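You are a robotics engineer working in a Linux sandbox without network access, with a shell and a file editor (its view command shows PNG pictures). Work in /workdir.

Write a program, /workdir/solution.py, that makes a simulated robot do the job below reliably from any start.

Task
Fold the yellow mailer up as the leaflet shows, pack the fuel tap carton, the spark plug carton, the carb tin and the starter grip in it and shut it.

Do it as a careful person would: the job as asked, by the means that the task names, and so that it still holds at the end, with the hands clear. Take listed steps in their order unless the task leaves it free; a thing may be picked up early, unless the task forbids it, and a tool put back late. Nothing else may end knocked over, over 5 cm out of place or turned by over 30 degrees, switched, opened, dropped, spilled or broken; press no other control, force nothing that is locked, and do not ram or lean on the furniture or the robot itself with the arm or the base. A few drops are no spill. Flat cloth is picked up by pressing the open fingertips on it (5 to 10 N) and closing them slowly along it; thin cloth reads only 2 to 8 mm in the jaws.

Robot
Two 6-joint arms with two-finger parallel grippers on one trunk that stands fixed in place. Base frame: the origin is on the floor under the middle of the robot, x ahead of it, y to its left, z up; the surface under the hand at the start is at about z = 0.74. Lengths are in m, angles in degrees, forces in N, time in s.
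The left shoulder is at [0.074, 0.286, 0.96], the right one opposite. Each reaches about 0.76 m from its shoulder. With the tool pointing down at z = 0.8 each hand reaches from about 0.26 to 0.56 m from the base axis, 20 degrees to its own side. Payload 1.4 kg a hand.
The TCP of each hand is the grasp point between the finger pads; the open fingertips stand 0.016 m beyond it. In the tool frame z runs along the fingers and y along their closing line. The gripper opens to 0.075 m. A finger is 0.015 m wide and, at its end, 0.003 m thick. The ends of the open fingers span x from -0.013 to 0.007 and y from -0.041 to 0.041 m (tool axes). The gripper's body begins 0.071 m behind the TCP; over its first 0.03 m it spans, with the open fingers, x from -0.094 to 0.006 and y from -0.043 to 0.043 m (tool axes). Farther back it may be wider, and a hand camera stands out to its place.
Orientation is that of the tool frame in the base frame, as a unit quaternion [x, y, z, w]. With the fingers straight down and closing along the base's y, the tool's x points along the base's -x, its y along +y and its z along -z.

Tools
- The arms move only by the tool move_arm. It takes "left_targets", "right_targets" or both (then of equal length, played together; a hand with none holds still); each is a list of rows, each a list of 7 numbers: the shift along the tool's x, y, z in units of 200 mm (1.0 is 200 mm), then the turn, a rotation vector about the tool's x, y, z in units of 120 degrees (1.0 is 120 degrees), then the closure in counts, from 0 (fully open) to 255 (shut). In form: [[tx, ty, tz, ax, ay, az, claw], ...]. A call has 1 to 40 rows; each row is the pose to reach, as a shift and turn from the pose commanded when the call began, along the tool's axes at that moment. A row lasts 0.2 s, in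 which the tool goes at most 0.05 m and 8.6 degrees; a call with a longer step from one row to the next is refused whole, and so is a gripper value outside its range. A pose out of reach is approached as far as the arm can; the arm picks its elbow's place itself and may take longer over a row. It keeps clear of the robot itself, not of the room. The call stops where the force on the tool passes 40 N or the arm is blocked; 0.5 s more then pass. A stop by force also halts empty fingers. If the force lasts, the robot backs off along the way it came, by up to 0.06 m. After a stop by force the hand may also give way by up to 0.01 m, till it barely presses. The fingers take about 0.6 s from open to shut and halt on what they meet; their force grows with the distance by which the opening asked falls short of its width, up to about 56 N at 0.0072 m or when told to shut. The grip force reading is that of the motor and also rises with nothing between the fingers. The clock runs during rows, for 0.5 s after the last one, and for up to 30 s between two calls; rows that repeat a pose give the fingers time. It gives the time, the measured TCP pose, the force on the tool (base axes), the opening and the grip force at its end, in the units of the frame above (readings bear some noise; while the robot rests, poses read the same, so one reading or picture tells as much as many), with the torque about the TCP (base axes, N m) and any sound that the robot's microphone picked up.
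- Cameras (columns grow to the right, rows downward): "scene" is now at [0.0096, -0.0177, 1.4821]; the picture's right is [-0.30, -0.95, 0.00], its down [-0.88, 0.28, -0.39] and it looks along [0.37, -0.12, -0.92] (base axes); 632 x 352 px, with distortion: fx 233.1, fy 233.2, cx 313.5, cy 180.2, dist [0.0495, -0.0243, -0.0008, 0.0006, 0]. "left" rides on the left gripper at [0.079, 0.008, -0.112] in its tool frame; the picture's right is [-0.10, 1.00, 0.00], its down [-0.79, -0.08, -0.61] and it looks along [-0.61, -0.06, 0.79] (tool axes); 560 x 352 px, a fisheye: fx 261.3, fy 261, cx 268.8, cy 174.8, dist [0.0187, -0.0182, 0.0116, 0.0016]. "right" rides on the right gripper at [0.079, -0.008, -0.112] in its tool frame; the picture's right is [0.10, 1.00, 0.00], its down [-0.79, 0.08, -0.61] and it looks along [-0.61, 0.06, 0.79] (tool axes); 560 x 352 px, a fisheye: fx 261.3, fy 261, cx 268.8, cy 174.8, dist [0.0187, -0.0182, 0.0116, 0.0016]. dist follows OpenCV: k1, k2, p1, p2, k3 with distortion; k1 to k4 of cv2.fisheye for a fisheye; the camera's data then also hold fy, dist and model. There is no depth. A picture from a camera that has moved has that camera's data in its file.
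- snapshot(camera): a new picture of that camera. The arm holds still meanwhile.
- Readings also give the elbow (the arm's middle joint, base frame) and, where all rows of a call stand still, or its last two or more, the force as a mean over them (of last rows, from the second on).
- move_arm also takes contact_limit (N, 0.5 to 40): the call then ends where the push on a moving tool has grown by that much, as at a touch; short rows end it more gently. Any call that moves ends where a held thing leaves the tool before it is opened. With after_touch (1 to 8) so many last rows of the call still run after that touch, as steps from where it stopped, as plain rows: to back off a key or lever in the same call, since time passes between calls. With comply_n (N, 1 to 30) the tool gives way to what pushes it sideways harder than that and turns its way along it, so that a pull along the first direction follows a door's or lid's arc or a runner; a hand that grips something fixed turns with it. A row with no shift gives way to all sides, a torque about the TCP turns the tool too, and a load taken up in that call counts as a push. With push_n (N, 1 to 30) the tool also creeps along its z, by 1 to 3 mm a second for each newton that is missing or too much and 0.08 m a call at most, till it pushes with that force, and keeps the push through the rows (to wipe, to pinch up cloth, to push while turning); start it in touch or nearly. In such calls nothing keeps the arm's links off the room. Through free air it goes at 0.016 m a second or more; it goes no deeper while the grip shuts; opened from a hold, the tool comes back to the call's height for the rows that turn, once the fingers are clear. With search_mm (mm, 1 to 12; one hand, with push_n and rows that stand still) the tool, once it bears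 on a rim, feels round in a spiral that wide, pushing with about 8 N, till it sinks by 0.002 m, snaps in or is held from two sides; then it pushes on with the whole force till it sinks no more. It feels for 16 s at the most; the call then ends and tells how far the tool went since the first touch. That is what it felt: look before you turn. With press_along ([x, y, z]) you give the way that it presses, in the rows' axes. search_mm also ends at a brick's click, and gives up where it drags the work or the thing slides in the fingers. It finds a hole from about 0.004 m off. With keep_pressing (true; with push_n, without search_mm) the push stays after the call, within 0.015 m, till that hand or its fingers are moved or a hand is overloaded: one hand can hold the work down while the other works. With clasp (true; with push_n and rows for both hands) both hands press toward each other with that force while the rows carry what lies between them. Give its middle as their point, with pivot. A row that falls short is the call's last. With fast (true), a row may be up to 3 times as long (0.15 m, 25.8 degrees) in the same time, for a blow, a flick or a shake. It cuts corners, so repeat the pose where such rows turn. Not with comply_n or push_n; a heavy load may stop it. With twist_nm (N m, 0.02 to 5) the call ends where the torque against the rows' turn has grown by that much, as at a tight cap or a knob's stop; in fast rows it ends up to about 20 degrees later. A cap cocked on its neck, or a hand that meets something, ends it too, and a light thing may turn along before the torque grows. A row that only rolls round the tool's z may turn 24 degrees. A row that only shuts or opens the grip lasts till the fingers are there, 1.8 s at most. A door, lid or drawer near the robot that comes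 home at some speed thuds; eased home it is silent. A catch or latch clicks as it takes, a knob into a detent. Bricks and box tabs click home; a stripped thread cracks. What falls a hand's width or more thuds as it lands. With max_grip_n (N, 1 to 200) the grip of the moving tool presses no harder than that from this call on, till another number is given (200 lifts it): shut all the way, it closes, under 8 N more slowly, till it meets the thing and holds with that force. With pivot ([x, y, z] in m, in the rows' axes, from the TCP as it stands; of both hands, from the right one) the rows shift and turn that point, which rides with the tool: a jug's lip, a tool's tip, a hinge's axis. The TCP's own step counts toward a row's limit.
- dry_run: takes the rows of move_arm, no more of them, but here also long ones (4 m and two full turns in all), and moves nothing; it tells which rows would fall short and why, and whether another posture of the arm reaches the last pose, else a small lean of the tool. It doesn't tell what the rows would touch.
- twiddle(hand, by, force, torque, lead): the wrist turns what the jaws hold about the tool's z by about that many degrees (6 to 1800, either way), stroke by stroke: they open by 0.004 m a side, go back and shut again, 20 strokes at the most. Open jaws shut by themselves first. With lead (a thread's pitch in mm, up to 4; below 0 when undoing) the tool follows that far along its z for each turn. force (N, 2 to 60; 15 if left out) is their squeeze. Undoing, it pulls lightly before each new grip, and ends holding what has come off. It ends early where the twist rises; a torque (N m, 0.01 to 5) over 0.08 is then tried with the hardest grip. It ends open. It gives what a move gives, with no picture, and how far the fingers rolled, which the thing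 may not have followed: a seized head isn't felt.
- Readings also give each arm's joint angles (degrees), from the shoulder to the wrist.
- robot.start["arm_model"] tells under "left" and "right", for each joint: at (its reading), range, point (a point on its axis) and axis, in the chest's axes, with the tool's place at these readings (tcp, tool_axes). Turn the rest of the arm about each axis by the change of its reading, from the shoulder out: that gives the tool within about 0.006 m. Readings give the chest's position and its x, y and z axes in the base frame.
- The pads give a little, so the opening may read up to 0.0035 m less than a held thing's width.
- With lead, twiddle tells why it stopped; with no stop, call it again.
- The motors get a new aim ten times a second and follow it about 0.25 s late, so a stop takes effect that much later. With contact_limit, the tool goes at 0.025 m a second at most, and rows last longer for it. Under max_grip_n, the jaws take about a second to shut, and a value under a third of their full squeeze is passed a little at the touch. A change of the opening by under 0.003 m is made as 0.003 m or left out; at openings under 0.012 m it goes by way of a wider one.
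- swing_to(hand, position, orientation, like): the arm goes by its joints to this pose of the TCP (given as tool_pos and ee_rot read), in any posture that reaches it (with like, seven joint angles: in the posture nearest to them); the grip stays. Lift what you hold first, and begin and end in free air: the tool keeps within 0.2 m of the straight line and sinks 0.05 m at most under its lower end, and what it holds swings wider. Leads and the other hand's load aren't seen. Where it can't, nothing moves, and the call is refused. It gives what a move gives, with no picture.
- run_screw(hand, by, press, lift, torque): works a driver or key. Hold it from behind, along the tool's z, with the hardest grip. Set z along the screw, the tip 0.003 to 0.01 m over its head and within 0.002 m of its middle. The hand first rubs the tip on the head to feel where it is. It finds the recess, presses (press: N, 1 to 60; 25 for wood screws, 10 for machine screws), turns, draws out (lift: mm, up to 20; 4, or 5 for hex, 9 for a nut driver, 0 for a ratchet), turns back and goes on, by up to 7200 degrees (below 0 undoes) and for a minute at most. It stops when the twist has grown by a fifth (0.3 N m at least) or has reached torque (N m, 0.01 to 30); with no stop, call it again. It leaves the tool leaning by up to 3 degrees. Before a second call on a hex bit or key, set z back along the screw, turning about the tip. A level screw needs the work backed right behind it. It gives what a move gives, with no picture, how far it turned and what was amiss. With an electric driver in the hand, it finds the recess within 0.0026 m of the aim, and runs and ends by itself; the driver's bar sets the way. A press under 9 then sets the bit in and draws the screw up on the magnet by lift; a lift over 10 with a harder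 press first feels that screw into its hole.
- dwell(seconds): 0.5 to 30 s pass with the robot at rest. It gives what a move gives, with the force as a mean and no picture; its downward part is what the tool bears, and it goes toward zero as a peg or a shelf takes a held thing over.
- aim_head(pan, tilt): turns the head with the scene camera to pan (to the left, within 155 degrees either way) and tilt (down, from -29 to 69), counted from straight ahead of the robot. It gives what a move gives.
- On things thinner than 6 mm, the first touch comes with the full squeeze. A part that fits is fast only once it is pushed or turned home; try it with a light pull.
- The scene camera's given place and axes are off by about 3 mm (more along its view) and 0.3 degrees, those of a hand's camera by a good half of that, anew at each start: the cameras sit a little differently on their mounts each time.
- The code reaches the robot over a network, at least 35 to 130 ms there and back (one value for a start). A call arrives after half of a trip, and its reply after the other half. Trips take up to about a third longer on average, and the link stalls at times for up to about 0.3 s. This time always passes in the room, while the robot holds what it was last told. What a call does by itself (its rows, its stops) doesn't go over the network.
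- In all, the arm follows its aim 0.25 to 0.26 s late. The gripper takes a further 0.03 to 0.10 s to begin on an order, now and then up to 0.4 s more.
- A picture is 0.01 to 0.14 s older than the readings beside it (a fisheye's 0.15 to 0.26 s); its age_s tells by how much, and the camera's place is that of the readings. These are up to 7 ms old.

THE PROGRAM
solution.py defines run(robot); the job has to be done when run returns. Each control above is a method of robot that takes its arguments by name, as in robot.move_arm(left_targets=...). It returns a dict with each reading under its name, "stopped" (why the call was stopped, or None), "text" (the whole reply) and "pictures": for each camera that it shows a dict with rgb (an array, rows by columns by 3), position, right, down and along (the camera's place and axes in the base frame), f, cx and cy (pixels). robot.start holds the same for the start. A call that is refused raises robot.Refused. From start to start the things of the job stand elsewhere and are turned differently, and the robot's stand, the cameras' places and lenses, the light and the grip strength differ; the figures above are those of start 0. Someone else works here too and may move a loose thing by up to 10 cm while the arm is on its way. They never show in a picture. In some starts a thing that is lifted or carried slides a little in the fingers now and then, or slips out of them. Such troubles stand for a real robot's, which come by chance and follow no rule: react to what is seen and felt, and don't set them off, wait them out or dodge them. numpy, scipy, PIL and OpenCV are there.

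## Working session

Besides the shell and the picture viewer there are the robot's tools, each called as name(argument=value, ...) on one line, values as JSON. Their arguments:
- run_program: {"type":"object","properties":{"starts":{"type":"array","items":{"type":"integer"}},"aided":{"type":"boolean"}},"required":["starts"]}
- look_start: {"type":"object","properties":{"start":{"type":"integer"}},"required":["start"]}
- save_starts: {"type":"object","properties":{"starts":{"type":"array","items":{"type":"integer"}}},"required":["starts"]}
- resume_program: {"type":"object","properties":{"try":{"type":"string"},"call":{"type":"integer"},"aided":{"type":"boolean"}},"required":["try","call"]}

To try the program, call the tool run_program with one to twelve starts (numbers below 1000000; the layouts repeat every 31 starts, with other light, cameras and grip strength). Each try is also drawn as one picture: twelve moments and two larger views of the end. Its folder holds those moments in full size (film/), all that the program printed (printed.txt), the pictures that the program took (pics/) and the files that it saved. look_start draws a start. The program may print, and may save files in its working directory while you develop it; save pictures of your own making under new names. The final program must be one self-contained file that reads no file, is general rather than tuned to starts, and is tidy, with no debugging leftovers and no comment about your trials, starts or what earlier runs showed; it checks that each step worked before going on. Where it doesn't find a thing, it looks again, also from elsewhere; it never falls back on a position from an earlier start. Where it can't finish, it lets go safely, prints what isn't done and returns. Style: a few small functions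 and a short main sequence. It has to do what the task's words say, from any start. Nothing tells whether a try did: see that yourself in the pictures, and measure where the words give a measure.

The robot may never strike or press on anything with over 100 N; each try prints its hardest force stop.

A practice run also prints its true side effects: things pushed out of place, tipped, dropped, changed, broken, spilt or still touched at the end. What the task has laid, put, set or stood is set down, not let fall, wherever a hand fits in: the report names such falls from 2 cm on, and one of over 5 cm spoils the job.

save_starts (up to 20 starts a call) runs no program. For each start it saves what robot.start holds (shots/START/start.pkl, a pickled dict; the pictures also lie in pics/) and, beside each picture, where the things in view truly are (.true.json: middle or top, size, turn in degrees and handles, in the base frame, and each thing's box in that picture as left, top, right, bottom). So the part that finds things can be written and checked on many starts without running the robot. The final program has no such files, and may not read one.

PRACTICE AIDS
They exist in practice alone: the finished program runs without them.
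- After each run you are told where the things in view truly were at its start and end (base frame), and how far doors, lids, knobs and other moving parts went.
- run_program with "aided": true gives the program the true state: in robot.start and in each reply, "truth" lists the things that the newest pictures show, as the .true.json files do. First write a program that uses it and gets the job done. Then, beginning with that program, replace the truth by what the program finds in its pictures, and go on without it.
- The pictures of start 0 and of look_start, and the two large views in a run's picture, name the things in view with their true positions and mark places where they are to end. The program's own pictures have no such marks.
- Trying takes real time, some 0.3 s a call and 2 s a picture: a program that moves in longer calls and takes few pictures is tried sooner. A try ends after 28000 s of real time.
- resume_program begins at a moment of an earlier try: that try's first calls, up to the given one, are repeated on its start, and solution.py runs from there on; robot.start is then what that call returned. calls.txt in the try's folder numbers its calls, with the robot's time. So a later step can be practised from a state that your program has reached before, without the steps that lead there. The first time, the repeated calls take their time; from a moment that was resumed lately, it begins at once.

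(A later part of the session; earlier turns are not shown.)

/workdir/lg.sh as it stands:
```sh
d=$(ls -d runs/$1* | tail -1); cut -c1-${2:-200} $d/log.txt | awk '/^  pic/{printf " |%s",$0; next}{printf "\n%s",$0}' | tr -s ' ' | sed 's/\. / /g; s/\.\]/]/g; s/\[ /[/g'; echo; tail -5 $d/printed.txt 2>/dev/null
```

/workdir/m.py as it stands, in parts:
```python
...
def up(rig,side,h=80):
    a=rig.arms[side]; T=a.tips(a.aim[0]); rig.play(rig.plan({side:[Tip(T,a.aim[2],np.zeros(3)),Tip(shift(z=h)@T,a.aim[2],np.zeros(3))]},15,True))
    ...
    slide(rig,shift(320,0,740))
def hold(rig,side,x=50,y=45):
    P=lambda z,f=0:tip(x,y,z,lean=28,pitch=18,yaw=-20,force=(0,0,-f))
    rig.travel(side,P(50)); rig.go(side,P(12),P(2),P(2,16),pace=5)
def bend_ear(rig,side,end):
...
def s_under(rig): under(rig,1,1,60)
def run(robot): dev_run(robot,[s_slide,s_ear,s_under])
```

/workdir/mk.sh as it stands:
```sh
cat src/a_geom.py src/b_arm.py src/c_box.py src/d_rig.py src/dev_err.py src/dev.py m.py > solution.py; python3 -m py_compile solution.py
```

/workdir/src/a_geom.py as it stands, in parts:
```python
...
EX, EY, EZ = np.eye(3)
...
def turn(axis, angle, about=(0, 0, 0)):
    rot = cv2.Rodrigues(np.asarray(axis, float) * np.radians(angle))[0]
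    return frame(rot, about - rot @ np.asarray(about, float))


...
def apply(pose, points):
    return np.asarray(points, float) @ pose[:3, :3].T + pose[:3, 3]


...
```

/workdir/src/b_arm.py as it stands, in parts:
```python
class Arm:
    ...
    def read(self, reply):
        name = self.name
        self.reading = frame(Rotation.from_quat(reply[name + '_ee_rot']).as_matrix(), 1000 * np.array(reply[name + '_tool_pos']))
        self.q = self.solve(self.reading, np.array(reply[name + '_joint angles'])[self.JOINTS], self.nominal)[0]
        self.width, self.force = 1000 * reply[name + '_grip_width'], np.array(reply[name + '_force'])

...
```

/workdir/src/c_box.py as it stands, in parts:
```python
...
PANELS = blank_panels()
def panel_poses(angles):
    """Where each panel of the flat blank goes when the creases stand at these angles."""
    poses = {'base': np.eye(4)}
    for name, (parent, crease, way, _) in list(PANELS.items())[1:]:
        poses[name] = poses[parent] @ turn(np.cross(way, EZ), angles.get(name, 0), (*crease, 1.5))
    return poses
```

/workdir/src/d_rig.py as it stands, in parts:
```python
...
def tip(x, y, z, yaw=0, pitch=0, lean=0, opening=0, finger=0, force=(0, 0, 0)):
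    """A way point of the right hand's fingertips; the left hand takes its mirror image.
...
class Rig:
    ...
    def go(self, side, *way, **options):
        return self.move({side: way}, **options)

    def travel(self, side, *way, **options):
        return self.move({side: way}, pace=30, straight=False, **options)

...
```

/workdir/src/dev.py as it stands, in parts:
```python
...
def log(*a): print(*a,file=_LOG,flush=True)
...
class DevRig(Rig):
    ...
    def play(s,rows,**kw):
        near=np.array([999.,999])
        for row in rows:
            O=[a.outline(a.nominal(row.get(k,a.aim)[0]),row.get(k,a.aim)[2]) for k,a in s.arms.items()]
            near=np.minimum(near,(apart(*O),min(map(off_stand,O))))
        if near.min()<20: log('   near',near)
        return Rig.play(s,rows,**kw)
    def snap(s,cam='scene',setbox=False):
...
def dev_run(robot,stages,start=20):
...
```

resume_program(try="runs/025_start20", call=6, aided=true)

```text
start 20: the program ran to its end; ended at 66 s after 28 calls; force stops 0; side effects: kit mailer is still touched; picture: runs/026_start20/film.png
truly, at the start (base frame, m): yellow mailer middle [0.411, -0.061, 0.741], turned -89.0 degrees; fuel tap carton middle [0.423, -0.414, 0.751], turned -45.0 degrees; yellow mailer inside top [0.415, -0.061, 0.743], turned -89.0 degrees; spark plug carton middle [0.306, 0.289, 0.751], turned 96.0 degrees; carb tin middle [0.548, -0.286, 0.749], turned -132.0 degrees; starter grip middle [0.581, 0.199, 0.749], turned 118.0 degrees; yellow mailer left front ear middle [0.312, 0.072, 0.741], turned to -0.0 degrees (shut 90.0, open 0.0); yellow mailer front wall middle [0.313, -0.063, 0.741], turned to 0.0 degrees (shut 90.0, open 0.0); yellow mailer left outer wall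 middle [0.409, 0.079, 0.741], turned to 0.0 degrees (shut 90.0, open 0.0); yellow mailer left wall top middle [0.408, 0.114, 0.741], turned to 0.0 degrees (shut 90.0, open 0.0); yellow mailer left inner wall middle [0.408, 0.148, 0.741], turned to 0.0 degrees (shut 90.0, open 0.0); yellow mailer right front ear middle [0.316, -0.198, 0.741], turned to -0.0 degrees (shut 90.0, open 0.0); yellow mailer right outer wall middle [0.413, -0.201, 0.741], turned to 0.0 degrees (shut 90.0, open 0.0); yellow mailer right wall top middle [0.414, -0.236, 0.741], turned to 0.0 degrees (shut 90.0, open 0.0); yellow mailer left back ear middle [0.506, 0.075, 0.741], turned to 0.0 degrees (shut 90.0, open 0.0); yellow mailer right inner wall middle [0.414, -0.27, 0.741], turned to 0.0 degrees (shut 90.0, open 0.0)
truly, at the end (base frame, m): yellow mailer middle [0.331, -0.013, 0.741], turned -89.0 degrees; fuel tap carton middle [0.423, -0.414, 0.751], turned -45.0 degrees; yellow mailer inside top [0.335, -0.012, 0.743], turned -89.0 degrees; spark plug carton middle [0.306, 0.289, 0.751], turned 96.0 degrees; carb tin middle [0.548, -0.286, 0.749], turned -132.0 degrees; starter grip middle [0.581, 0.199, 0.749], turned 118.0 degrees; yellow mailer left back ear middle [0.419, 0.122, 0.762], turned to 19.5 degrees (shut 90.0, open 0.0); yellow mailer back wall middle [0.427, -0.011, 0.754], turned to 22.3 degrees (shut 90.0, open 0.0); yellow mailer left lid wing middle [0.516, 0.112, 0.788], turned to -1.4 degrees (shut 90.0, open 0.0); yellow mailer left outer wall middle [0.328, 0.127, 0.742], turned to 0.1 degrees (shut 90.0, open 0.0); yellow mailer left wall top middle [0.328, 0.162, 0.742], turned to 0.2 degrees (shut 90.0, open 0.0); yellow mailer left inner wall middle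 [0.327, 0.197, 0.742], turned to -0.0 degrees (shut 90.0, open 0.0); yellow mailer lid middle [0.517, -0.009, 0.788], turned to -2.0 degrees (shut 90.0, open 0.0); yellow mailer front wall middle [0.234, -0.014, 0.742], turned to 0.1 degrees (shut 90.0, open 0.0); yellow mailer left front ear middle [0.232, 0.12, 0.742], turned to 0.0 degrees (shut 90.0, open 0.0); yellow mailer right back ear middle [0.428, -0.145, 0.753], turned to 0.0 degrees (shut 90.0, open 0.0)
truly, parts that move: yellow mailer left front ear turns from 90 (shut) to 0 (open) degrees: -0 at the start, -0 to -0 on the way, 0 at the end; yellow mailer front wall turns from 90 (shut) to 0 (open) degrees: 0 at the start, 0 to 0.1 on the way, 0.1 at the end; yellow mailer left outer wall turns from 90 (shut) to 0 (open) degrees: 0 at the start, 0 to 0.1 on the way, 0.1 at the end; yellow mailer left wall top turns from 90 (shut) to 0 (open) degrees: 0 at the start, 0 to 0.3 on the way, 0.2 at the end; yellow mailer left inner wall turns from 90 (shut) to 0 (open) degrees: 0 at the start, 0 to 0 on the way, -0 at the end; yellow mailer right front ear turns from 90 (shut) to 0 (open) degrees: -0 at the start, -0 to -0 on the way, 0 at the end; yellow mailer right outer wall turns from 90 (shut) to 0 (open) degrees: 0 at the start, 0 to 0.3 on the way, 0.3 at the end; yellow mailer right wall top turns from 90 (shut) to 0 (open) degrees: 0 at the start, 0 to 0.2 on the way, 0.2 at the end
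```

```bash
cd /workdir && sh lg.sh 026; head -12 runs/025_start20/calls.txt | cut -c1-150
```

```text
8 R [50 45 2] e [-3.5 -0.2 -1 ] F [0 0.3 16.2] w 0.0
10 L [92 -164 14] e [1.6 0.1 2.6] F [0 -0.1 0.4] w 30.4
11 L [92 -151 5] e [1.9 0.5 -0 ] F [1.5 -3.8 1.7] w 30.8
12 L [92 -135 46] e [1.8 -3.6 -4.7] F [1.6 -3.9 -0.3] w 30.8 | pic0 LBe=34
14 L [92 -176 49] e [0.2 0.4 -1.7] F [0.7 -0.3 -0.2] w 30.4 | pic1 LBe=12
== stage 1 s_ear done at call 16
18 L [118 -164 35] e [0.6 0 0.8] F [-2 0.4 0.4] w 55.5
19 L [118 -159 26] e [0.8 -0.6 2.7] F [0.4 -0.1 0.2] w 55.5
20 L [118 -114 26] e [0.5 -2.2 -0.2] F [-1.5 -1 0.5] w 55.5
21 L [118 -89 27] e [-0.1 -3.7 -2 ] F [-0.5 -3.2 0.9] w 55.5
22 L [118 -79 28] e [1.1 -8.4 -2.5] F [-0.8 -6.8 1.6] w 55.7 | pic2 LBe=36 back=3
24 L [117 -79 36] e [2.2 -7.7 -4.4] F [1 -3.6 -5.6] w 55.9 | pic3 back=9
26 L [112 -79 49] e [2.9 -6.4 -5.7] F [3.1 -4.4 -6.8] w 56.0 | pic4 LBe=40 back=22
28 L [103 -79 59] e [2.5 -6 -4.7] F [6.2 -4.7 -5.5] w 56.0 | pic5 LBe=38 back=42
 near [19 68.2]
30 L [92 -79 68] e [1.4 -6.3 -7.1] F [6.9 -4.8 -5.5] w 54.0 | pic6 box[-2 -2 0 0 0] LBe=35 back=56 Lw=-4 lid=-4
 near [19.7 68.2]
32 L [114 -169 42] e [0.5 1 0.5] F [-3.2 0.9 0.1] w 56.0 | pic7 box[-2 -2 0 0 0] LBe=20 back=22 Lw=-1 lid=-2
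== stage 2 s_under done at call 34
1 2.6 s move_arm
2 7.1 s move_arm
3 12.4 s move_arm
4 16.5 s move_arm
5 16.6 s snapshot
6 17.8 s dwell
7 19.8 s move_arm
8 25.3 s move_arm
9 26.5 s move_arm
10 27.9 s move_arm
11 32.8 s move_arm
12 36.8 s move_arm
```

```bash
cd /workdir
python3 - <<'E'
s=open('m.py').read()
s=s[:s.index('def run(')]+'''
def s_test(rig):
    up(rig,-1); 
    P=lambda z,f=0:tip(-20,-30,z,lean=25,force=(0,0,-f))
    rig.travel(-1,P(50)); rig.go(-1,P(12),P(2),P(2,12),pace=5)
    up(rig,1); rig.travel(1,tip(0,-230,100,lean=20))
    bend_ear(rig,1,-1)
    def A(th,r=45,d=3):
        c,s=np.cos(np.radians(th)),np.sin(np.radians(th))
        return tip(-100,-104.9-r*c-d*s,1.5+r*s-d*c,lean=50,pitch=10)
    rig.travel(1,A(5,75)); rig.go(1,A(7,52,3),pace=4)
    for top in (60,90,120,150):
        rig.go(1,*[A(t) for t in range(top-50,top+1,10)],pace=8); rig.snap(1)
        if top==90: rig.robot.dwell(seconds=20); rig.snap(1)
        rig.go(1,*[A(t) for t in range(top,max(5,top-80),-10)],pace=10); rig.snap(1)
        if top==120: rig.robot.dwell(seconds=30); rig.snap(1)
def run(robot): dev_run(robot,[s_slide,s_ear,s_under,s_test])
'''
open('m.py','w').write(s)
E
sh mk.sh
```

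```text
(no output)
```

resume_program(try="runs/026_start20", call=34, aided=true)

```text
start 20: the program ran to its end; ended at 163 s after 35 calls; force stops 0; side effects: kit mailer is still touched; picture: runs/027_start20/film.png
truly, at the start (base frame, m): yellow mailer middle [0.411, -0.061, 0.741], turned -89.0 degrees; fuel tap carton middle [0.423, -0.414, 0.751], turned -45.0 degrees; yellow mailer inside top [0.415, -0.061, 0.743], turned -89.0 degrees; spark plug carton middle [0.306, 0.289, 0.751], turned 96.0 degrees; carb tin middle [0.548, -0.286, 0.749], turned -132.0 degrees; starter grip middle [0.581, 0.199, 0.749], turned 118.0 degrees; yellow mailer left front ear middle [0.312, 0.072, 0.741], turned to -0.0 degrees (shut 90.0, open 0.0); yellow mailer front wall middle [0.313, -0.063, 0.741], turned to 0.0 degrees (shut 90.0, open 0.0); yellow mailer left outer wall middle [0.409, 0.079, 0.741], turned to 0.0 degrees (shut 90.0, open 0.0); yellow mailer left wall top middle [0.408, 0.114, 0.741], turned to 0.0 degrees (shut 90.0, open 0.0); yellow mailer left inner wall middle [0.408, 0.148, 0.741], turned to 0.0 degrees (shut 90.0, open 0.0); yellow mailer right front ear middle [0.316, -0.198, 0.741], turned to -0.0 degrees (shut 90.0, open 0.0); yellow mailer right outer wall middle [0.413, -0.201, 0.741], turned to 0.0 degrees (shut 90.0, open 0.0); yellow mailer right wall top middle [0.414, -0.236, 0.741], turned to 0.0 degrees (shut 90.0, open 0.0); yellow mailer left back ear middle [0.506, 0.075, 0.741], turned to 0.0 degrees (shut 90.0, open 0.0); yellow mailer right inner wall middle [0.414, -0.27, 0.741], turned to 0.0 degrees (shut 90.0, open 0.0)
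truly, at the end (base frame, m): yellow mailer middle [0.332, -0.012, 0.741], turned -89.0 degrees; fuel tap carton middle [0.423, -0.414, 0.751], turned -45.0 degrees; yellow mailer inside top [0.336, -0.012, 0.743], turned -89.0 degrees; spark plug carton middle [0.306, 0.289, 0.751], turned 96.0 degrees; carb tin middle [0.548, -0.286, 0.749], turned -132.0 degrees; starter grip middle [0.581, 0.199, 0.749], turned 118.0 degrees; yellow mailer left front ear middle [0.232, 0.121, 0.742], turned to 0.0 degrees (shut 90.0, open 0.0); yellow mailer front wall middle [0.234, -0.014, 0.742], turned to 0.0 degrees (shut 90.0, open 0.0); yellow mailer right outer wall middle [0.334, -0.152, 0.742], turned to 0.2 degrees (shut 90.0, open 0.0); yellow mailer left wall top middle [0.328, 0.163, 0.742], turned to 0.2 degrees (shut 90.0, open 0.0); yellow mailer back wall middle [0.427, -0.01, 0.753], turned to 21.9 degrees (shut 90.0, open 0.0); yellow mailer left outer wall middle [0.329, 0.128, 0.742], turned to 0.1 degrees (shut 90.0, open 0.0); yellow mailer left inner wall middle [0.327, 0.197, 0.742], turned to -0.0 degrees (shut 90.0, open 0.0); yellow mailer right front ear middle [0.237, -0.149, 0.742], turned to 0.1 degrees (shut 90.0, open 0.0); yellow mailer right wall top middle [0.335, -0.187, 0.742], turned to 0.1 degrees (shut 90.0, open 0.0); yellow mailer right back ear middle [0.429, -0.145, 0.753], turned to 0.0 degrees (shut 90.0, open 0.0)
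truly, parts that move: yellow mailer left front ear turns from 90 (shut) to 0 (open) degrees: -0 at the start, -0 to -0 on the way, 0 at the end; yellow mailer front wall turns from 90 (shut) to 0 (open) degrees: 0 at the start, 0 to 0.1 on the way, 0 at the end; yellow mailer left outer wall turns from 90 (shut) to 0 (open) degrees: 0 at the start, 0 to 0.1 on the way, 0.1 at the end; yellow mailer left wall top turns from 90 (shut) to 0 (open) degrees: 0 at the start, 0 to 0.3 on the way, 0.2 at the end; yellow mailer left inner wall turns from 90 (shut) to 0 (open) degrees: 0 at the start, 0 to 0 on the way, -0 at the end; yellow mailer right front ear turns from 90 (shut) to 0 (open) degrees: -0 at the start, -0 to 0.1 on the way, 0.1 at the end; yellow mailer right outer wall turns from 90 (shut) to 0 (open) degrees: 0 at the start, 0 to 0.3 on the way, 0.2 at the end; yellow mailer right wall top turns from 90 (shut) to 0 (open) degrees: 0 at the start, 0 to 0.2 on the way, 0.1 at the end
```

```bash
cd /workdir && sh lg.sh 027
```

```text
37 R [-20 -30 2] e [0.1 -0.8 -0.3] F [-0.2 0 12.2] w 0.0
 near [149.5 -0.1]
41 L [-92 -164 14] e [-0 1.4 1.7] F [0.3 -1.5 1 ] w 30.0
 near [132.7 -8.8]
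 TEXT left hand out of reach, approached as far as the arm can: row 4 (row 4: the arm would meet the robot's body; short by 0.003 m and 0.0 degrees)
42 L [-92 -151 5] e [-0.5 -14.1 4.5] F [-0.8 -0.6 0.4] w 30.0
 near [120.8 -5.7]
43 L [-92 -135 46] e [-2.2 -13.9 0.2] F [-0.2 -0.6 0.9] w 30.0 | pic0 
45 L [-92 -176 49] e [-9.4 -29.1 1.5] F [0.6 -0.6 -0.7] w 30.0 | pic1 
 near [169.6 -13 ]
 TEXT left hand out of reach, approached as far as the arm can: row 4 (row 4: the arm would meet the robot's body; short by 0.004 m and 2.0 degrees)
 near [180.7 -12.2]
 TEXT left hand out of reach, approached as far as the arm can: row 2 (row 2: the arm would meet the robot's body; short by 0.005 m and 0.0 degrees)
48 L [-100 -157 5] e [0.1 -49.8 13.8] F [0.6 -1.2 -0.4] w 0.0
 near [158.9 -11 ]
 TEXT left hand out of reach, approached as far as the arm can: row 1 (row 1: the arm would meet the robot's body; short by 0.007 m and 0.0 degrees)
49 L [-100 -130 39] e [-0.2 -75.8 -20.4] F [-0.9 -0.7 -0.5] w 0.0 | pic2 
 near [158.9 -11 ]
 TEXT left hand out of reach, approached as far as the arm can: row 2 (row 2: the arm would meet the robot's body; short by 0.008 m and 0.0 degrees)
51 L [-100 -150 6] e [-0.2 -56.1 12.3] F [-0.5 -0 0.3] w 0.0 | pic3 
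 near [140.6 -11 ]
53 L [-100 -108 46] e [1.5 -43.1 -11.9] F [-1 -0.6 0.9] w 0.0 | pic4 | pic5 
 near [140.6 -11 ]
57 L [-100 -148 14] e [1.9 -53.4 10.6] F [0.1 1 0.6] w 0.0 | pic6 
 near [121.7 -11 ]
59 L [-100 -85 42] e [0.4 -47.2 -19.4] F [0.3 -0.5 1 ] w 0.0 | pic7 
 near [121.7 -11 ]
61 L [-100 -136 34] e [3.9 -46.8 1.5] F [-0.1 0.5 1.3] w 0.0 | pic8 | pic9 
 near [108.7 -11 ]
 TEXT left hand out of reach, approached as far as the arm can: row 9 (row 9: the arm would meet the robot's body; short by 0.008 m and 0.0 degrees)
65 L [-100 -67 27] e [0.8 -59.5 -10.2] F [0 -0.6 0.1] w 0.0 | pic10 
 near [108.7 -11 ]
67 L [-100 -116 45] e [5.9 -48.5 5.1] F [-0.4 -0 -0.2] w 0.0 | pic11 
== stage 3 s_test done at call 69
```

```bash
cd /workdir && sed -i "s/        if near.min()<20: log('   near',near)/        if near.min()<20: log('   near',near)\n        if near.min()<2: raise Trouble('too near')/" src/dev.py && python3 - <<'E'
s=open('m.py').read()
s=s[:s.index('def s_test(')]+'''
def s_test(rig):
    up(rig,-1); 
    P=lambda z,f=0:tip(20,-30,z,lean=25,force=(0,0,-f))
    rig.travel(-1,P(50)); rig.go(-1,P(12),P(2),P(2,12),pace=5)
    W=panel_poses(rig.angles)['back']
    def A(th,r=45,d=4):
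        c,s=np.cos(np.radians(th)),np.sin(np.radians(th))
        return tip(*apply(W,(98,-104.9-r*c-d*s,1.5+r*s-d*c)),lean=50,pitch=10)
    rig.travel(1,A(15,85)); rig.go(1,A(15,52,4),pace=4)
    for top in (60,90,120,150):
        rig.go(1,*[A(t) for t in range(top-40,top+1,10)],pace=8); rig.snap(1)
        if top==90: rig.robot.dwell(seconds=20); rig.snap(1)
        rig.go(1,*[A(t) for t in range(top,max(5,top-70),-10)],pace=10); rig.snap(1)
        if top==120: rig.robot.dwell(seconds=30); rig.snap(1)
def run(robot): dev_run(robot,[s_slide,s_ear,s_under,s_test])
'''
open('m.py','w').write(s)
E
sh mk.sh
```

```text
(no output)
```

resume_program(try="runs/026_start20", call=34, aided=true)

```text
start 20: the program ran to its end; ended at 149 s after 26 calls; force stops 0; side effects: kit mailer is still touched; kit mailer left back ear is still touched; picture: runs/028_start20/film.png
truly, at the start (base frame, m): yellow mailer middle [0.411, -0.061, 0.741], turned -89.0 degrees; fuel tap carton middle [0.423, -0.414, 0.751], turned -45.0 degrees; yellow mailer inside top [0.415, -0.061, 0.743], turned -89.0 degrees; spark plug carton middle [0.306, 0.289, 0.751], turned 96.0 degrees; carb tin middle [0.548, -0.286, 0.749], turned -132.0 degrees; starter grip middle [0.581, 0.199, 0.749], turned 118.0 degrees; yellow mailer left front ear middle [0.312, 0.072, 0.741], turned to -0.0 degrees (shut 90.0, open 0.0); yellow mailer front wall middle [0.313, -0.063, 0.741], turned to 0.0 degrees (shut 90.0, open 0.0); yellow mailer left outer wall middle [0.409, 0.079, 0.741], turned to 0.0 degrees (shut 90.0, open 0.0); yellow mailer left wall top middle [0.408, 0.114, 0.741], turned to 0.0 degrees (shut 90.0, open 0.0); yellow mailer left inner wall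 middle [0.408, 0.148, 0.741], turned to 0.0 degrees (shut 90.0, open 0.0); yellow mailer right front ear middle [0.316, -0.198, 0.741], turned to -0.0 degrees (shut 90.0, open 0.0); yellow mailer right outer wall middle [0.413, -0.201, 0.741], turned to 0.0 degrees (shut 90.0, open 0.0); yellow mailer right wall top middle [0.414, -0.236, 0.741], turned to 0.0 degrees (shut 90.0, open 0.0); yellow mailer left back ear middle [0.506, 0.075, 0.741], turned to 0.0 degrees (shut 90.0, open 0.0); yellow mailer right inner wall middle [0.414, -0.27, 0.741], turned to 0.0 degrees (shut 90.0, open 0.0)
truly, at the end (base frame, m): yellow mailer middle [0.332, -0.012, 0.741], turned -89.0 degrees; fuel tap carton middle [0.423, -0.414, 0.751], turned -45.0 degrees; yellow mailer inside top [0.336, -0.012, 0.743], turned -89.0 degrees; spark plug carton middle [0.306, 0.289, 0.751], turned 96.0 degrees; carb tin middle [0.548, -0.286, 0.749], turned -132.0 degrees; starter grip middle [0.581, 0.199, 0.749], turned 118.0 degrees; yellow mailer left back ear middle [0.415, 0.094, 0.78], turned to 90.4 degrees (shut 90.0, open 0.0); yellow mailer back wall middle [0.428, -0.01, 0.752], turned to 19.5 degrees (shut 90.0, open 0.0); yellow mailer left outer wall middle [0.329, 0.128, 0.742], turned to 0.1 degrees (shut 90.0, open 0.0); yellow mailer right outer wall middle [0.334, -0.152, 0.742], turned to 0.2 degrees (shut 90.0, open 0.0); yellow mailer left wall top middle [0.329, 0.163, 0.742], turned to 0.2 degrees (shut 90.0, open 0.0); yellow mailer left lid wing middle [0.519, 0.112, 0.782], turned to -1.3 degrees (shut 90.0, open 0.0); yellow mailer right back ear middle [0.429, -0.145, 0.752], turned to 0.0 degrees (shut 90.0, open 0.0); yellow mailer front wall middle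 [0.234, -0.014, 0.742], turned to 0.0 degrees (shut 90.0, open 0.0); yellow mailer left inner wall middle [0.328, 0.197, 0.742], turned to -0.0 degrees (shut 90.0, open 0.0); yellow mailer right wall top middle [0.335, -0.187, 0.742], turned to 0.1 degrees (shut 90.0, open 0.0)
truly, parts that move: yellow mailer left front ear turns from 90 (shut) to 0 (open) degrees: -0 at the start, -0 to -0 on the way, 0 at the end; yellow mailer front wall turns from 90 (shut) to 0 (open) degrees: 0 at the start, 0 to 0.1 on the way, 0 at the end; yellow mailer left outer wall turns from 90 (shut) to 0 (open) degrees: 0 at the start, 0 to 0.1 on the way, 0.1 at the end; yellow mailer left wall top turns from 90 (shut) to 0 (open) degrees: 0 at the start, 0 to 0.2 on the way, 0.2 at the end; yellow mailer left inner wall turns from 90 (shut) to 0 (open) degrees: 0 at the start, 0 to 0 on the way, -0 at the end; yellow mailer right front ear turns from 90 (shut) to 0 (open) degrees: -0 at the start, -0 to -0 on the way, -0 at the end; yellow mailer right outer wall turns from 90 (shut) to 0 (open) degrees: 0 at the start, 0 to 0.3 on the way, 0.2 at the end; yellow mailer right wall top turns from 90 (shut) to 0 (open) degrees: 0 at the start, 0 to 0.1 on the way, 0.1 at the end
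```

```bash
cd /workdir && sh lg.sh 028
```

```text
37 R [20 -30 2] e [-0.2 -1.7 -0.5] F [0.3 -0.2 13.3] w 0.0
39 L [92 -156 22] e [0.7 -1.6 1.1] F [-0.5 -0.3 0.3] w 0.0
40 L [82 -131 48] e [0.7 -2.6 -4 ] F [0.9 -1.2 -0.8] w 0.0 | pic0 LBe=55
42 L [94 -150 17] e [-1.5 0.8 -0.2] F [-2.5 0.9 1.4] w 0.0 | pic1 LBe=27
44 L [79 -109 55] e [-0.3 -3.6 -4.5] F [0 -1.3 -0.8] w 0.0 | pic2 LBe=83 | pic3 
48 L [88 -146 31] e [-0.9 0.6 0.2] F [-1 -1 -0.3] w 0.0 | pic4 LBe=48
50 L [80 -86 51] e [-0.5 -1.4 0.1] F [-0.6 -1.4 1.1] w 0.0 | pic5 LBe=113
52 L [82 -131 48] e [-0.3 0.1 0.6] F [-1.7 0.9 0.1] w 0.0 | pic6 LBe=63 | pic7 
56 L [86 -68 37] e [0.5 -1.5 2 ] F [-1.6 -0.8 -0.2] w 0.0 | pic8 LBe=141 back=20
58 L [79 -109 55] e [-0 0.4 -2.2] F [-0.1 -0.1 -0.3] w 0.0 | pic9 LBe=90
== stage 3 s_test done at call 60
```

```bash
cd /workdir
python3 - <<'E'
s=open('m.py').read()
s=s[:s.index('def hold(')]+'''
def hold(rig,side,x,y,force=16,**tilt):
    P=lambda z,f=0:tip(x,y,z,force=(0,0,-f),**tilt)
    rig.travel(side,P(70)); rig.go(side,P(12),P(2),P(2,force),pace=5)
def moment(name,angle,rest=0):
    "N mm"
    length={'front':210,'back':210,'lid':195,'tuck':185}.get(name) or {'outer':134,'wing':124}.get(name[0],56)
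    return length*0.07*min(angle-rest,18+0.27*(angle-18))
def on(rig,crease,angle,panel,point,rest=0,extra=(0,0,0),**tilt):
    pose=panel_poses({crease:angle})[panel]
    _,at,way,_=PANELS[crease]
    r=(np.array(point[:2])-at)@way[:2]
    return tip(*apply(pose,point),force=pose[:3,:3]@(EZ*max(0,moment(crease,angle,rest))/r+extra),**tilt)
def bend_ear(rig,side,end):
    def P(y,z,f=(0,0,0)): return tip(92*end,y,z,lean=15,opening=30,finger=-1,force=f)
    rig.travel(side,P(-178,40)); rig.go(side,P(-178,10))
    rig.go(side,P(-176,1,(0,0,-4)),P(-176,1,(0,4,-4)),P(-161,1,(0,4,-4)),P(-165,1,(0,4.5,-2)),pace=3)
    way=[]
    for th in (10,20,30,42):
        c,s=np.cos(np.radians(th)),np.sin(np.radians(th)); n=min(1,th/15)
        way.append(P(-104.9-60*c,1.5+60*s,(0,4.5*c+n*s,n*c-4.5*s)))
    rig.go(side,*way,pace=3)
    rig.go(side,P(-104.9-60*c,1.5+60*s),P(-190,45),pace=8); rig.snap(side)
WEDGE=dict(lean=55,pitch=12,opening=55,finger=-1)
def s_ear(rig):
    hold(rig,-1,50,45,lean=28,pitch=18,yaw=-20); bend_ear(rig,1,1)
def s_rest(rig):
    up(rig,-1); hold(rig,-1,-82,20,18,yaw=90,lean=-8,pitch=10)
    rig.travel(1,tip(112,-180,40,**WEDGE)); rig.go(1,tip(112,-180,12,**WEDGE)); rig.go(1,tip(112,-175,3,**WEDGE),tip(112,-114,3,**WEDGE),pace=4); rig.snap(1)
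    def P(th,k=1):
        T=turn(-EY,th,(-66.5,0,1.5))
        return tip(*apply(T,(112,-112,2)),force=T[:3,2]*k*(moment('front',th)/178+0.6),**WEDGE)
    for th in (20,40,55,68):
        rig.go(1,P(th-10),P(th),pace=6); rig.snap(1)
    rig.go(1,P(50,.5),P(30,.2),P(15,0),P(0,0),pace=8); rig.snap(1)
    rig.go(1,tip(112,-180,5,**WEDGE)); up(rig,-1); rig.snap(1,True)
def s_under(rig):
    hold(rig,-1,50,45,lean=28,pitch=18,yaw=-20)
    rig.go(1,tip(118,-178,4,**WEDGE),tip(118,-130,3,**WEDGE),tip(118,-105,4,force=(0,2,0),**WEDGE),tip(118,-95,5,force=(0,4,0),**WEDGE),pace=4)
    P=lambda th,y=-95,rest=0,push=2:on(rig,'back',th,'back',(118,y,1),rest,(0,push,0),**WEDGE)
    rig.go(1,*[P(th) for th in (15,30,45,62)],pace=4); rig.snap(1)
    rig.go(1,P(30,-100,30,0),P(22,-185,30,0),pace=6); up(rig,-1); rig.snap(1,True)
PUSH=dict(lean=62,pitch=0)
def s_push(rig):
    hold(rig,-1,0,-30,lean=35,pitch=20)
    rest=rig.angles['back']
    P=lambda th,y=-112,r=135,d=-3:on(rig,'back',th,'back',(66.5+r,y,d),rest,**PUSH)
    rig.travel(1,P(rest,-180,d=-20)); rig.go(1,P(rest,d=-25),P(rest)); rig.snap(1)
    for th in (50,70,90,105):
        rig.go(1,P(th-10),P(th),pace=8); rig.snap(1)
    rest=70
    rig.go(1,P(90),P(70),P(50)); up(rig,-1,40); rig.snap(1,True)
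def s_over(rig):
    hold(rig,-1,30,-150,20,lean=28,pitch=10)
    rest=rig.angles['back']
    P=lambda th,r,d=-3,k=1:on(rig,'back',th,'back',(66.5+r,-105,d),rest,(-3*k*(th>rest+10),0,0),**PUSH)
    rig.go(1,P(rest-5,150),P(rest,150))
    for th,r in ((80,145),(95,135),(110,125),(125,115),(140,105),(150,100)):
        rig.go(1,P(th,r),pace=6); rig.snap(1)
    rest=95
    rig.go(1,P(120,110,k=0),P(95,120,k=0),P(70,120,k=0)); up(rig,-1,40); rig.snap(1,True)
def run(robot): dev_run(robot,[s_slide,s_ear,s_rest,s_under,s_push,s_over])
'''
open('m.py','w').write(s)
E
sh mk.sh
```

```text
(no output)
```

resume_program(try="runs/026_start20", call=16, aided=true)

```text
start 20: the program ran to its end; ended at 167 s after 58 calls; force stops 0; side effects: kit mailer left dust is still touched; kit mailer right side is still touched; picture: runs/029_start20/film.png
truly, at the start (base frame, m): yellow mailer middle [0.411, -0.061, 0.741], turned -89.0 degrees; fuel tap carton middle [0.423, -0.414, 0.751], turned -45.0 degrees; yellow mailer inside top [0.415, -0.061, 0.743], turned -89.0 degrees; spark plug carton middle [0.306, 0.289, 0.751], turned 96.0 degrees; carb tin middle [0.548, -0.286, 0.749], turned -132.0 degrees; starter grip middle [0.581, 0.199, 0.749], turned 118.0 degrees; yellow mailer left front ear middle [0.312, 0.072, 0.741], turned to -0.0 degrees (shut 90.0, open 0.0); yellow mailer front wall middle [0.313, -0.063, 0.741], turned to 0.0 degrees (shut 90.0, open 0.0); yellow mailer left outer wall middle [0.409, 0.079, 0.741], turned to 0.0 degrees (shut 90.0, open 0.0); yellow mailer left wall top middle [0.408, 0.114, 0.741], turned to 0.0 degrees (shut 90.0, open 0.0); yellow mailer left inner wall middle [0.408, 0.148, 0.741],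 turned to 0.0 degrees (shut 90.0, open 0.0); yellow mailer right front ear middle [0.316, -0.198, 0.741], turned to -0.0 degrees (shut 90.0, open 0.0); yellow mailer right outer wall middle [0.413, -0.201, 0.741], turned to 0.0 degrees (shut 90.0, open 0.0); yellow mailer right wall top middle [0.414, -0.236, 0.741], turned to 0.0 degrees (shut 90.0, open 0.0); yellow mailer left back ear middle [0.506, 0.075, 0.741], turned to 0.0 degrees (shut 90.0, open 0.0); yellow mailer right inner wall middle [0.414, -0.27, 0.741], turned to 0.0 degrees (shut 90.0, open 0.0)
truly, at the end (base frame, m): yellow mailer middle [0.282, -0.036, 0.742], turned -61.0 degrees; fuel tap carton middle [0.423, -0.414, 0.751], turned -45.0 degrees; yellow mailer inside top [0.285, -0.034, 0.743], turned -61.0 degrees; spark plug carton middle [0.306, 0.289, 0.751], turned 96.0 degrees; carb tin middle [0.548, -0.286, 0.749], turned -132.0 degrees; starter grip middle [0.581, 0.199, 0.749], turned 118.0 degrees; yellow mailer right back ear middle [0.407, -0.121, 0.772], turned to -1.5 degrees (shut 90.0, open 0.0); yellow mailer left lid wing middle [0.281, 0.101, 0.871], turned to 3.7 degrees (shut 90.0, open 0.0); yellow mailer right outer wall middle [0.349, -0.158, 0.741], turned to -0.0 degrees (shut 90.0, open 0.0); yellow mailer right wall top middle [0.366, -0.189, 0.741], turned to 0.3 degrees (shut 90.0, open 0.0); yellow mailer left back ear middle [0.268, 0.108, 0.772], turned to 19.7 degrees (shut 90.0, open 0.0); yellow mailer right inner wall middle [0.383, -0.219, 0.742], turned to -0.0 degrees (shut 90.0, open 0.0); yellow mailer left outer wall middle [0.214, 0.087, 0.742], turned to 0.0 degrees (shut 90.0, open 0.0); yellow mailer right lid wing middle [0.398, -0.109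, 0.871], turned to 0.0 degrees (shut 90.0, open 0.0); yellow mailer left wall top middle [0.198, 0.117, 0.742], turned to 0.2 degrees (shut 90.0, open 0.0); yellow mailer right front ear middle [0.264, -0.199, 0.753], turned to 0.1 degrees (shut 90.0, open 0.0)
truly, parts that move: yellow mailer left front ear turns from 90 (shut) to 0 (open) degrees: -0 at the start, -0 to 0.1 on the way, 0.1 at the end; yellow mailer front wall turns from 90 (shut) to 0 (open) degrees: 0 at the start, 0 to 66.4 on the way, 23 at the end; yellow mailer left outer wall turns from 90 (shut) to 0 (open) degrees: 0 at the start, 0 to 1.8 on the way, 0 at the end; yellow mailer left wall top turns from 90 (shut) to 0 (open) degrees: 0 at the start, 0 to 0.3 on the way, 0.2 at the end; yellow mailer left inner wall turns from 90 (shut) to 0 (open) degrees: 0 at the start, 0 to 0 on the way, -0 at the end; yellow mailer right front ear turns from 90 (shut) to 0 (open) degrees: -0 at the start, -0 to 0.1 on the way, 0.1 at the end; yellow mailer right outer wall turns from 90 (shut) to 0 (open) degrees: 0 at the start, 0 to 1.7 on the way, -0 at the end; yellow mailer right wall top turns from 90 (shut) to 0 (open) degrees: 0 at the start, 0 to 0.3 on the way, 0.3 at the end
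```

```bash
cd /workdir && sh lg.sh 029
```

```text
19 R [-82 20 2] e [-1.4 0.5 0.1] F [-0.8 -0.1 18.7] w 0.0
21 L [112 -164 35] e [0.9 0.6 1.9] F [0.4 -0.2 0.5] w 55.5
22 L [112 -98 26] e [-0.2 -1.1 -0.4] F [1 -0.9 -0.7] w 55.5 | pic0 LBe=30
24 L [101 -96 86] e [-1.1 -1.8 -4.8] F [0.1 -1.3 -2.9] w 55.7 | pic1 box[-3 0 21 0 17] front=17 LBe=37
26 L [70 -96 139] e [-0.9 -2.4 -4 ] F [1.6 -1.6 -2.4] w 55.7 | pic2 box[-14 0 42 0 38] front=38
28 L [35 -96 171] e [-0.9 -2.2 -4.2] F [1.1 -1.6 -3.4] w 55.5 | pic3 box[-27 0 55 0 54] front=53 LBe=34 Lw=-2 lid=-2
30 L [-0 -96 190] e [1.8 -2.6 -4.7] F [2.5 -2.1 -2.4] w 55.7 | pic4 box[-40 1 62 0 67] front=66 LBe=39 Lw=-8 back=-4 lid=-7
32 L [112 -96 25] e [-0.4 -0.4 0.8] F [0.1 -0.7 1.4] w 55.5 | pic5 box[-1 0 15 0 13] front=13 LBe=19 Lw=-2 Lo=2 lid=-2 back=0
34 L [112 -164 28] e [-1.1 0.9 -1.6] F [-0.2 0.8 -0.1] w 55.5 | pic6 LBe=14 front=22
== stage 2 s_rest done at call 37
39 R [50 45 2] e [-5.4 0.2 -1.1] F [0.2 0.3 16.2] w 0.0
40 L [118 -79 28] e [0.6 -8.1 -2.7] F [-1 -7.7 1.7] w 55.7
 near [19.1 68.2]
41 L [91 -79 69] e [3.1 -6.7 -9.1] F [7.6 -5.2 -5.6] w 53.8 | pic7 LBe=35 back=57 Lw=-5 lid=-5
 near [19.8 68.2]
43 L [114 -169 43] e [-0.5 0.9 0.1] F [-1.4 -0.2 1 ] w 56.2 | pic8 LBe=20 Lw=-1 back=22 lid=-2
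== stage 3 s_under done at call 46
 TEXT right hand out of reach, approached as far as the arm can: row 23 (row 23: the arm would meet the robot's body; short by 0.004 m and 1.0 degrees)
48 R [0 -30 2] e [-0.7 0.7 1.4] F [-0.8 -1.1 12.4] w 0.0
50 L [193 -112 48] e [-0.2 -4.8 -6.6] F [4.7 -2.1 -2 ] w 0.0 | pic9 Lw=4 back=30
52 L [157 -112 102] e [-5.3 -2.9 -2.5] F [0.4 -1.9 -1.4] w 0.0 | pic10 box[2 1 0 -1 0] Lw=13 back=52 lid=5
54 L [117 -112 127] e [-7.8 -1 -4 ] F [1.4 -0.5 -2 ] w 0.0 | pic11 box[2 1 0 -1 0] Lw=10 back=71
56 L [71 -112 136] e [-2.7 -0.1 -0.5] F [4.9 -1.1 -0.5] w 0.0 | pic12 Lw=6 back=88
58 L [36 -112 133] e [-1.8 -1.7 -3.6] F [6.7 -1.3 -1 ] w 0.0 | pic13 box[-12 3 0 10 0] Lw=4 back=91 lid=7
60 L [157 -112 102] e [0.5 0.9 -0.8] F [0.2 1.1 0.2] w 0.0 | pic14 box[-12 2 0 10 0] Lw=2 back=48 lid=2
== stage 4 s_push done at call 63
65 R [30 -150 2] e [11.1 4.5 0.2] F [0 -0.4 13.9] w 0.0
66 L [170 -105 110] e [0.7 0.1 -2.3] F [0.8 0.3 -0.8] w 0.0
67 L [96 -105 144] e [-11.8 -2.7 -12.5] F [1.6 0 -1.1] w 0.0 | pic15 RBe=-4 lid=4
69 L [59 -105 136] e [-12.4 -3.5 -13.7] F [3.3 -0.1 -0.2] w 0.0 | pic16 box[-14 -4 0 5 0] RBe=-8
71 L [28 -105 121] e [-12.6 -6.5 -17.3] F [3.8 0 -0.2] w 0.0 | pic17 box[-30 -12 0 12 0] Lw=3 RBe=-6
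73 L [4 -105 98] e [-10.8 -8.6 -17.9] F [2.2 -0.9 1.4] w 0.0 | pic18 box[-43 -19 0 18 0] RBe=-2
 near [248.7 -0.7]
TROUBLE too near
```

```bash
cd /workdir && cp m.py m_walls.py && cat >> m.py <<'E'
def s_test(rig):
    hold(rig,-1,20,-30,12,lean=25)
    W=panel_poses(rig.angles)['back']
    def A(th,r=45,d=4):
        c,s=np.cos(np.radians(th)),np.sin(np.radians(th))
        return tip(*apply(W,(98,-104.9-r*c-d*s,1.5+r*s-d*c)),lean=50 if th<130 else 50-(th-130),pitch=10)
    rig.quiet=True
    rig.travel(1,A(15,85)); rig.go(1,A(15,52,4),pace=4)
    for top,wait in ((100,0),(100,30),(125,0),(150,0),(175,0),(175,30)):
        rig.go(1,*[A(t) for t in range(top%5+30,top+1,5)],pace=10); rig.snap(1)
        if wait: rig.robot.dwell(seconds=wait); log('F',rig.arms[1].force)
        rig.go(1,*[A(t) for t in range(top,15,-10)],pace=10); rig.snap(1)
    rig.robot.dwell(seconds=30); rig.snap(1)
def run(robot): dev_run(robot,[s_slide,s_ear,s_rest,s_under,s_test])
E
sh mk.sh
```

```text
(no output)
```

resume_program(try="runs/029_start20", call=46, aided=true)

```text
start 20: the program ran to its end; ended at 275 s after 33 calls; force stops 0; side effects: kit mailer is still touched; picture: runs/030_start20/film.png
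truly, at the start (base frame, m): yellow mailer middle [0.411, -0.061, 0.741], turned -89.0 degrees; fuel tap carton middle [0.423, -0.414, 0.751], turned -45.0 degrees; yellow mailer inside top [0.415, -0.061, 0.743], turned -89.0 degrees; spark plug carton middle [0.306, 0.289, 0.751], turned 96.0 degrees; carb tin middle [0.548, -0.286, 0.749], turned -132.0 degrees; starter grip middle [0.581, 0.199, 0.749], turned 118.0 degrees; yellow mailer left front ear middle [0.312, 0.072, 0.741], turned to -0.0 degrees (shut 90.0, open 0.0); yellow mailer front wall middle [0.313, -0.063, 0.741], turned to 0.0 degrees (shut 90.0, open 0.0); yellow mailer left outer wall middle [0.409, 0.079, 0.741], turned to 0.0 degrees (shut 90.0, open 0.0); yellow mailer left wall top middle [0.408, 0.114, 0.741], turned to 0.0 degrees (shut 90.0, open 0.0); yellow mailer left inner wall middle [0.408, 0.148, 0.741], turned to 0.0 degrees (shut 90.0, open 0.0); yellow mailer right front ear middle [0.316, -0.198, 0.741], turned to -0.0 degrees (shut 90.0, open 0.0); yellow mailer right outer wall middle [0.413, -0.201, 0.741], turned to 0.0 degrees (shut 90.0, open 0.0); yellow mailer right wall top middle [0.414, -0.236, 0.741], turned to 0.0 degrees (shut 90.0, open 0.0); yellow mailer left back ear middle [0.506, 0.075, 0.741], turned to 0.0 degrees (shut 90.0, open 0.0); yellow mailer right inner wall middle [0.414, -0.27, 0.741], turned to 0.0 degrees (shut 90.0, open 0.0)
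truly, at the end (base frame, m): yellow mailer middle [0.333, -0.011, 0.741], turned -89.0 degrees; yellow mailer inside top [0.337, -0.011, 0.743], turned -89.0 degrees; spark plug carton middle [0.306, 0.289, 0.751], turned 96.0 degrees; carb tin middle [0.548, -0.286, 0.749], turned -132.0 degrees; starter grip middle [0.581, 0.199, 0.749], turned 118.0 degrees; yellow mailer left back ear middle [0.418, 0.09, 0.779], turned to 101.2 degrees (shut 90.0, open 0.0); yellow mailer back wall middle [0.43, -0.009, 0.751], turned to 17.7 degrees (shut 90.0, open 0.0); yellow mailer left outer wall middle [0.331, 0.129, 0.742], turned to 0.1 degrees (shut 90.0, open 0.0); yellow mailer left wall top middle [0.33, 0.164, 0.742], turned to 0.2 degrees (shut 90.0, open 0.0); yellow mailer left inner wall middle [0.33, 0.198, 0.742], turned to -0.0 degrees (shut 90.0, open 0.0); yellow mailer right outer wall middle [0.336, -0.151, 0.742], turned to 0.3 degrees (shut 90.0, open 0.0); yellow mailer left lid wing middle [0.522, 0.113, 0.779], turned to -1.3 degrees (shut 90.0, open 0.0); yellow mailer front wall middle [0.238, -0.012, 0.754], turned to 22.8 degrees (shut 90.0, open 0.0); yellow mailer right back ear middle [0.431, -0.144, 0.751], turned to 0.0 degrees (shut 90.0, open 0.0); yellow mailer right wall top middle [0.336, -0.186, 0.742], turned to 0.1 degrees (shut 90.0, open 0.0); yellow mailer right front ear middle [0.241, -0.147, 0.753], turned to 0.1 degrees (shut 90.0, open 0.0)
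truly, parts that move: yellow mailer left front ear turns from 90 (shut) to 0 (open) degrees: -0 at the start, -0 to 0.1 on the way, 0.1 at the end; yellow mailer front wall turns from 90 (shut) to 0 (open) degrees: 0 at the start, 0 to 66.4 on the way, 22.8 at the end; yellow mailer left outer wall turns from 90 (shut) to 0 (open) degrees: 0 at the start, 0 to 1.8 on the way, 0.1 at the end; yellow mailer left wall top turns from 90 (shut) to 0 (open) degrees: 0 at the start, 0 to 0.3 on the way, 0.2 at the end; yellow mailer left inner wall turns from 90 (shut) to 0 (open) degrees: 0 at the start, 0 to 0 on the way, -0 at the end; yellow mailer right front ear turns from 90 (shut) to 0 (open) degrees: -0 at the start, -0 to 0.1 on the way, 0.1 at the end; yellow mailer right outer wall turns from 90 (shut) to 0 (open) degrees: 0 at the start, 0 to 1.7 on the way, 0.3 at the end; yellow mailer right wall top turns from 90 (shut) to 0 (open) degrees: 0 at the start, 0 to 0.1 on the way, 0.1 at the end
```

```bash
cd /workdir && sh lg.sh 030; cat runs/030*/calls.txt | sed -n 44,50p
```

```text
48 R [20 -30 2] e [-0.6 -0.2 -0.5] F [-1.2 -1.1 11.2] w 0.0 | pic0 LBe=95 | pic1 LBe=48 | pic2 LBe=96
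F [1.3 1.3 0.1] | pic3 LBe=56 | pic4 LBe=117 | pic5 LBe=62 | pic6 LBe=143 back=19 | pic7 LBe=74 | pic8 LBe=168 | pic9 LBe=89 | pic10 LBe=168
F [-1.7 1.6 0.2] | pic11 LBe=101 | pic12 
== stage 4 s_test done at call 79
44 115.9 s move_arm
45 116.0 s snapshot
46 117.2 s dwell
47 119.1 s move_arm
48 124.6 s move_arm
49 125.6 s move_arm
50 128.1 s move_arm
```

```bash
cd /workdir && python3 - <<'E'
s=open('m.py').read()
s=s.replace("((100,0),(100,30),(125,0),(150,0),(175,0),(175,30))","((125,0),(125,1),(125,1),(125,2),(125,4),(125,8))")
s=s.replace("if wait: rig.robot.dwell(seconds=wait); log('F',rig.arms[1].force)","for _ in range(wait): rig.robot.dwell(seconds=30)")
open('m.py','w').write(s)
E
sh mk.sh
```

```text
(no output)
```

resume_program(try="runs/029_start20", call=46, aided=true)

```text
start 20: the program ran to its end; ended at 697 s after 47 calls; force stops 0; side effects: kit mailer is still touched; picture: runs/031_start20/film.png
truly, at the start (base frame, m): yellow mailer middle [0.411, -0.061, 0.741], turned -89.0 degrees; fuel tap carton middle [0.423, -0.414, 0.751], turned -45.0 degrees; yellow mailer inside top [0.415, -0.061, 0.743], turned -89.0 degrees; spark plug carton middle [0.306, 0.289, 0.751], turned 96.0 degrees; carb tin middle [0.548, -0.286, 0.749], turned -132.0 degrees; starter grip middle [0.581, 0.199, 0.749], turned 118.0 degrees; yellow mailer left front ear middle [0.312, 0.072, 0.741], turned to -0.0 degrees (shut 90.0, open 0.0); yellow mailer front wall middle [0.313, -0.063, 0.741], turned to 0.0 degrees (shut 90.0, open 0.0); yellow mailer left outer wall middle [0.409, 0.079, 0.741], turned to 0.0 degrees (shut 90.0, open 0.0); yellow mailer left wall top middle [0.408, 0.114, 0.741], turned to 0.0 degrees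 (shut 90.0, open 0.0); yellow mailer left inner wall middle [0.408, 0.148, 0.741], turned to 0.0 degrees (shut 90.0, open 0.0); yellow mailer right front ear middle [0.316, -0.198, 0.741], turned to -0.0 degrees (shut 90.0, open 0.0); yellow mailer right outer wall middle [0.413, -0.201, 0.741], turned to 0.0 degrees (shut 90.0, open 0.0); yellow mailer right wall top middle [0.414, -0.236, 0.741], turned to 0.0 degrees (shut 90.0, open 0.0); yellow mailer left back ear middle [0.506, 0.075, 0.741], turned to 0.0 degrees (shut 90.0, open 0.0); yellow mailer right inner wall middle [0.414, -0.27, 0.741], turned to 0.0 degrees (shut 90.0, open 0.0)
truly, at the end (base frame, m): yellow mailer middle [0.333, -0.011, 0.741], turned -89.0 degrees; yellow mailer inside top [0.337, -0.011, 0.743], turned -89.0 degrees; spark plug carton middle [0.306, 0.289, 0.751], turned 96.0 degrees; carb tin middle [0.548, -0.286, 0.749], turned -132.0 degrees; starter grip middle [0.581, 0.199, 0.749], turned 118.0 degrees; yellow mailer left back ear middle [0.417, 0.105, 0.778], turned to 70.7 degrees (shut 90.0, open 0.0); yellow mailer back wall middle [0.429, -0.01, 0.753], turned to 20.3 degrees (shut 90.0, open 0.0); yellow mailer left wall top middle [0.331, 0.164, 0.742], turned to 0.1 degrees (shut 90.0, open 0.0); yellow mailer left outer wall middle [0.331, 0.129, 0.741], turned to 0.0 degrees (shut 90.0, open 0.0); yellow mailer left inner wall middle [0.33, 0.198, 0.742], turned to -0.1 degrees (shut 90.0, open 0.0); yellow mailer right outer wall middle [0.335, -0.151, 0.742], turned to 0.1 degrees (shut 90.0, open 0.0); yellow mailer left lid wing middle [0.52, 0.112, 0.785], turned to -0.9 degrees (shut 90.0, open 0.0); yellow mailer front wall middle [0.238, -0.013,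 0.754], turned to 23.3 degrees (shut 90.0, open 0.0); yellow mailer right back ear middle [0.43, -0.145, 0.752], turned to -0.0 degrees (shut 90.0, open 0.0); yellow mailer right wall top middle [0.336, -0.186, 0.742], turned to -0.0 degrees (shut 90.0, open 0.0); yellow mailer right front ear middle [0.241, -0.147, 0.753], turned to 0.0 degrees (shut 90.0, open 0.0)
truly, parts that move: yellow mailer left front ear turns from 90 (shut) to 0 (open) degrees: -0 at the start, -0 to 0.1 on the way, 0.1 at the end; yellow mailer front wall turns from 90 (shut) to 0 (open) degrees: 0 at the start, 0 to 23.3 on the way, 23.3 at the end; yellow mailer left outer wall turns from 90 (shut) to 0 (open) degrees: 0 at the start, 0 to 0.2 on the way, 0 at the end; yellow mailer left wall top turns from 90 (shut) to 0 (open) degrees: 0 at the start, 0 to 0.2 on the way, 0.1 at the end; yellow mailer left inner wall turns from 90 (shut) to 0 (open) degrees: 0 at the start, -0.1 to 0 on the way, -0.1 at the end; yellow mailer right front ear turns from 90 (shut) to 0 (open) degrees: -0 at the start, -0 to -0 on the way, 0 at the end; yellow mailer right outer wall turns from 90 (shut) to 0 (open) degrees: 0 at the start, 0 to 0.4 on the way, 0.1 at the end; yellow mailer right wall top turns from 90 (shut) to 0 (open) degrees: 0 at the start, 0 to 0.1 on the way, -0 at the end
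```

```bash
cd /workdir; sh lg.sh 031
```

```text
48 R [20 -30 2] e [-0.6 -0.2 -0.5] F [-1.2 -1.1 11.2] w 0.0 | pic0 LBe=117 | pic1 LBe=60 | pic2 LBe=117 | pic3 LBe=69 | pic4 LBe=118 | pic5 LBe=70 | pic6 LBe=118 | pic7 LBe=70 | pic8 LBe=119 | pic9 LBe=71 | pic10 LBe=118 | pic11 LBe=71 back=20 | pic12 
== stage 4 s_test done at call 93
```

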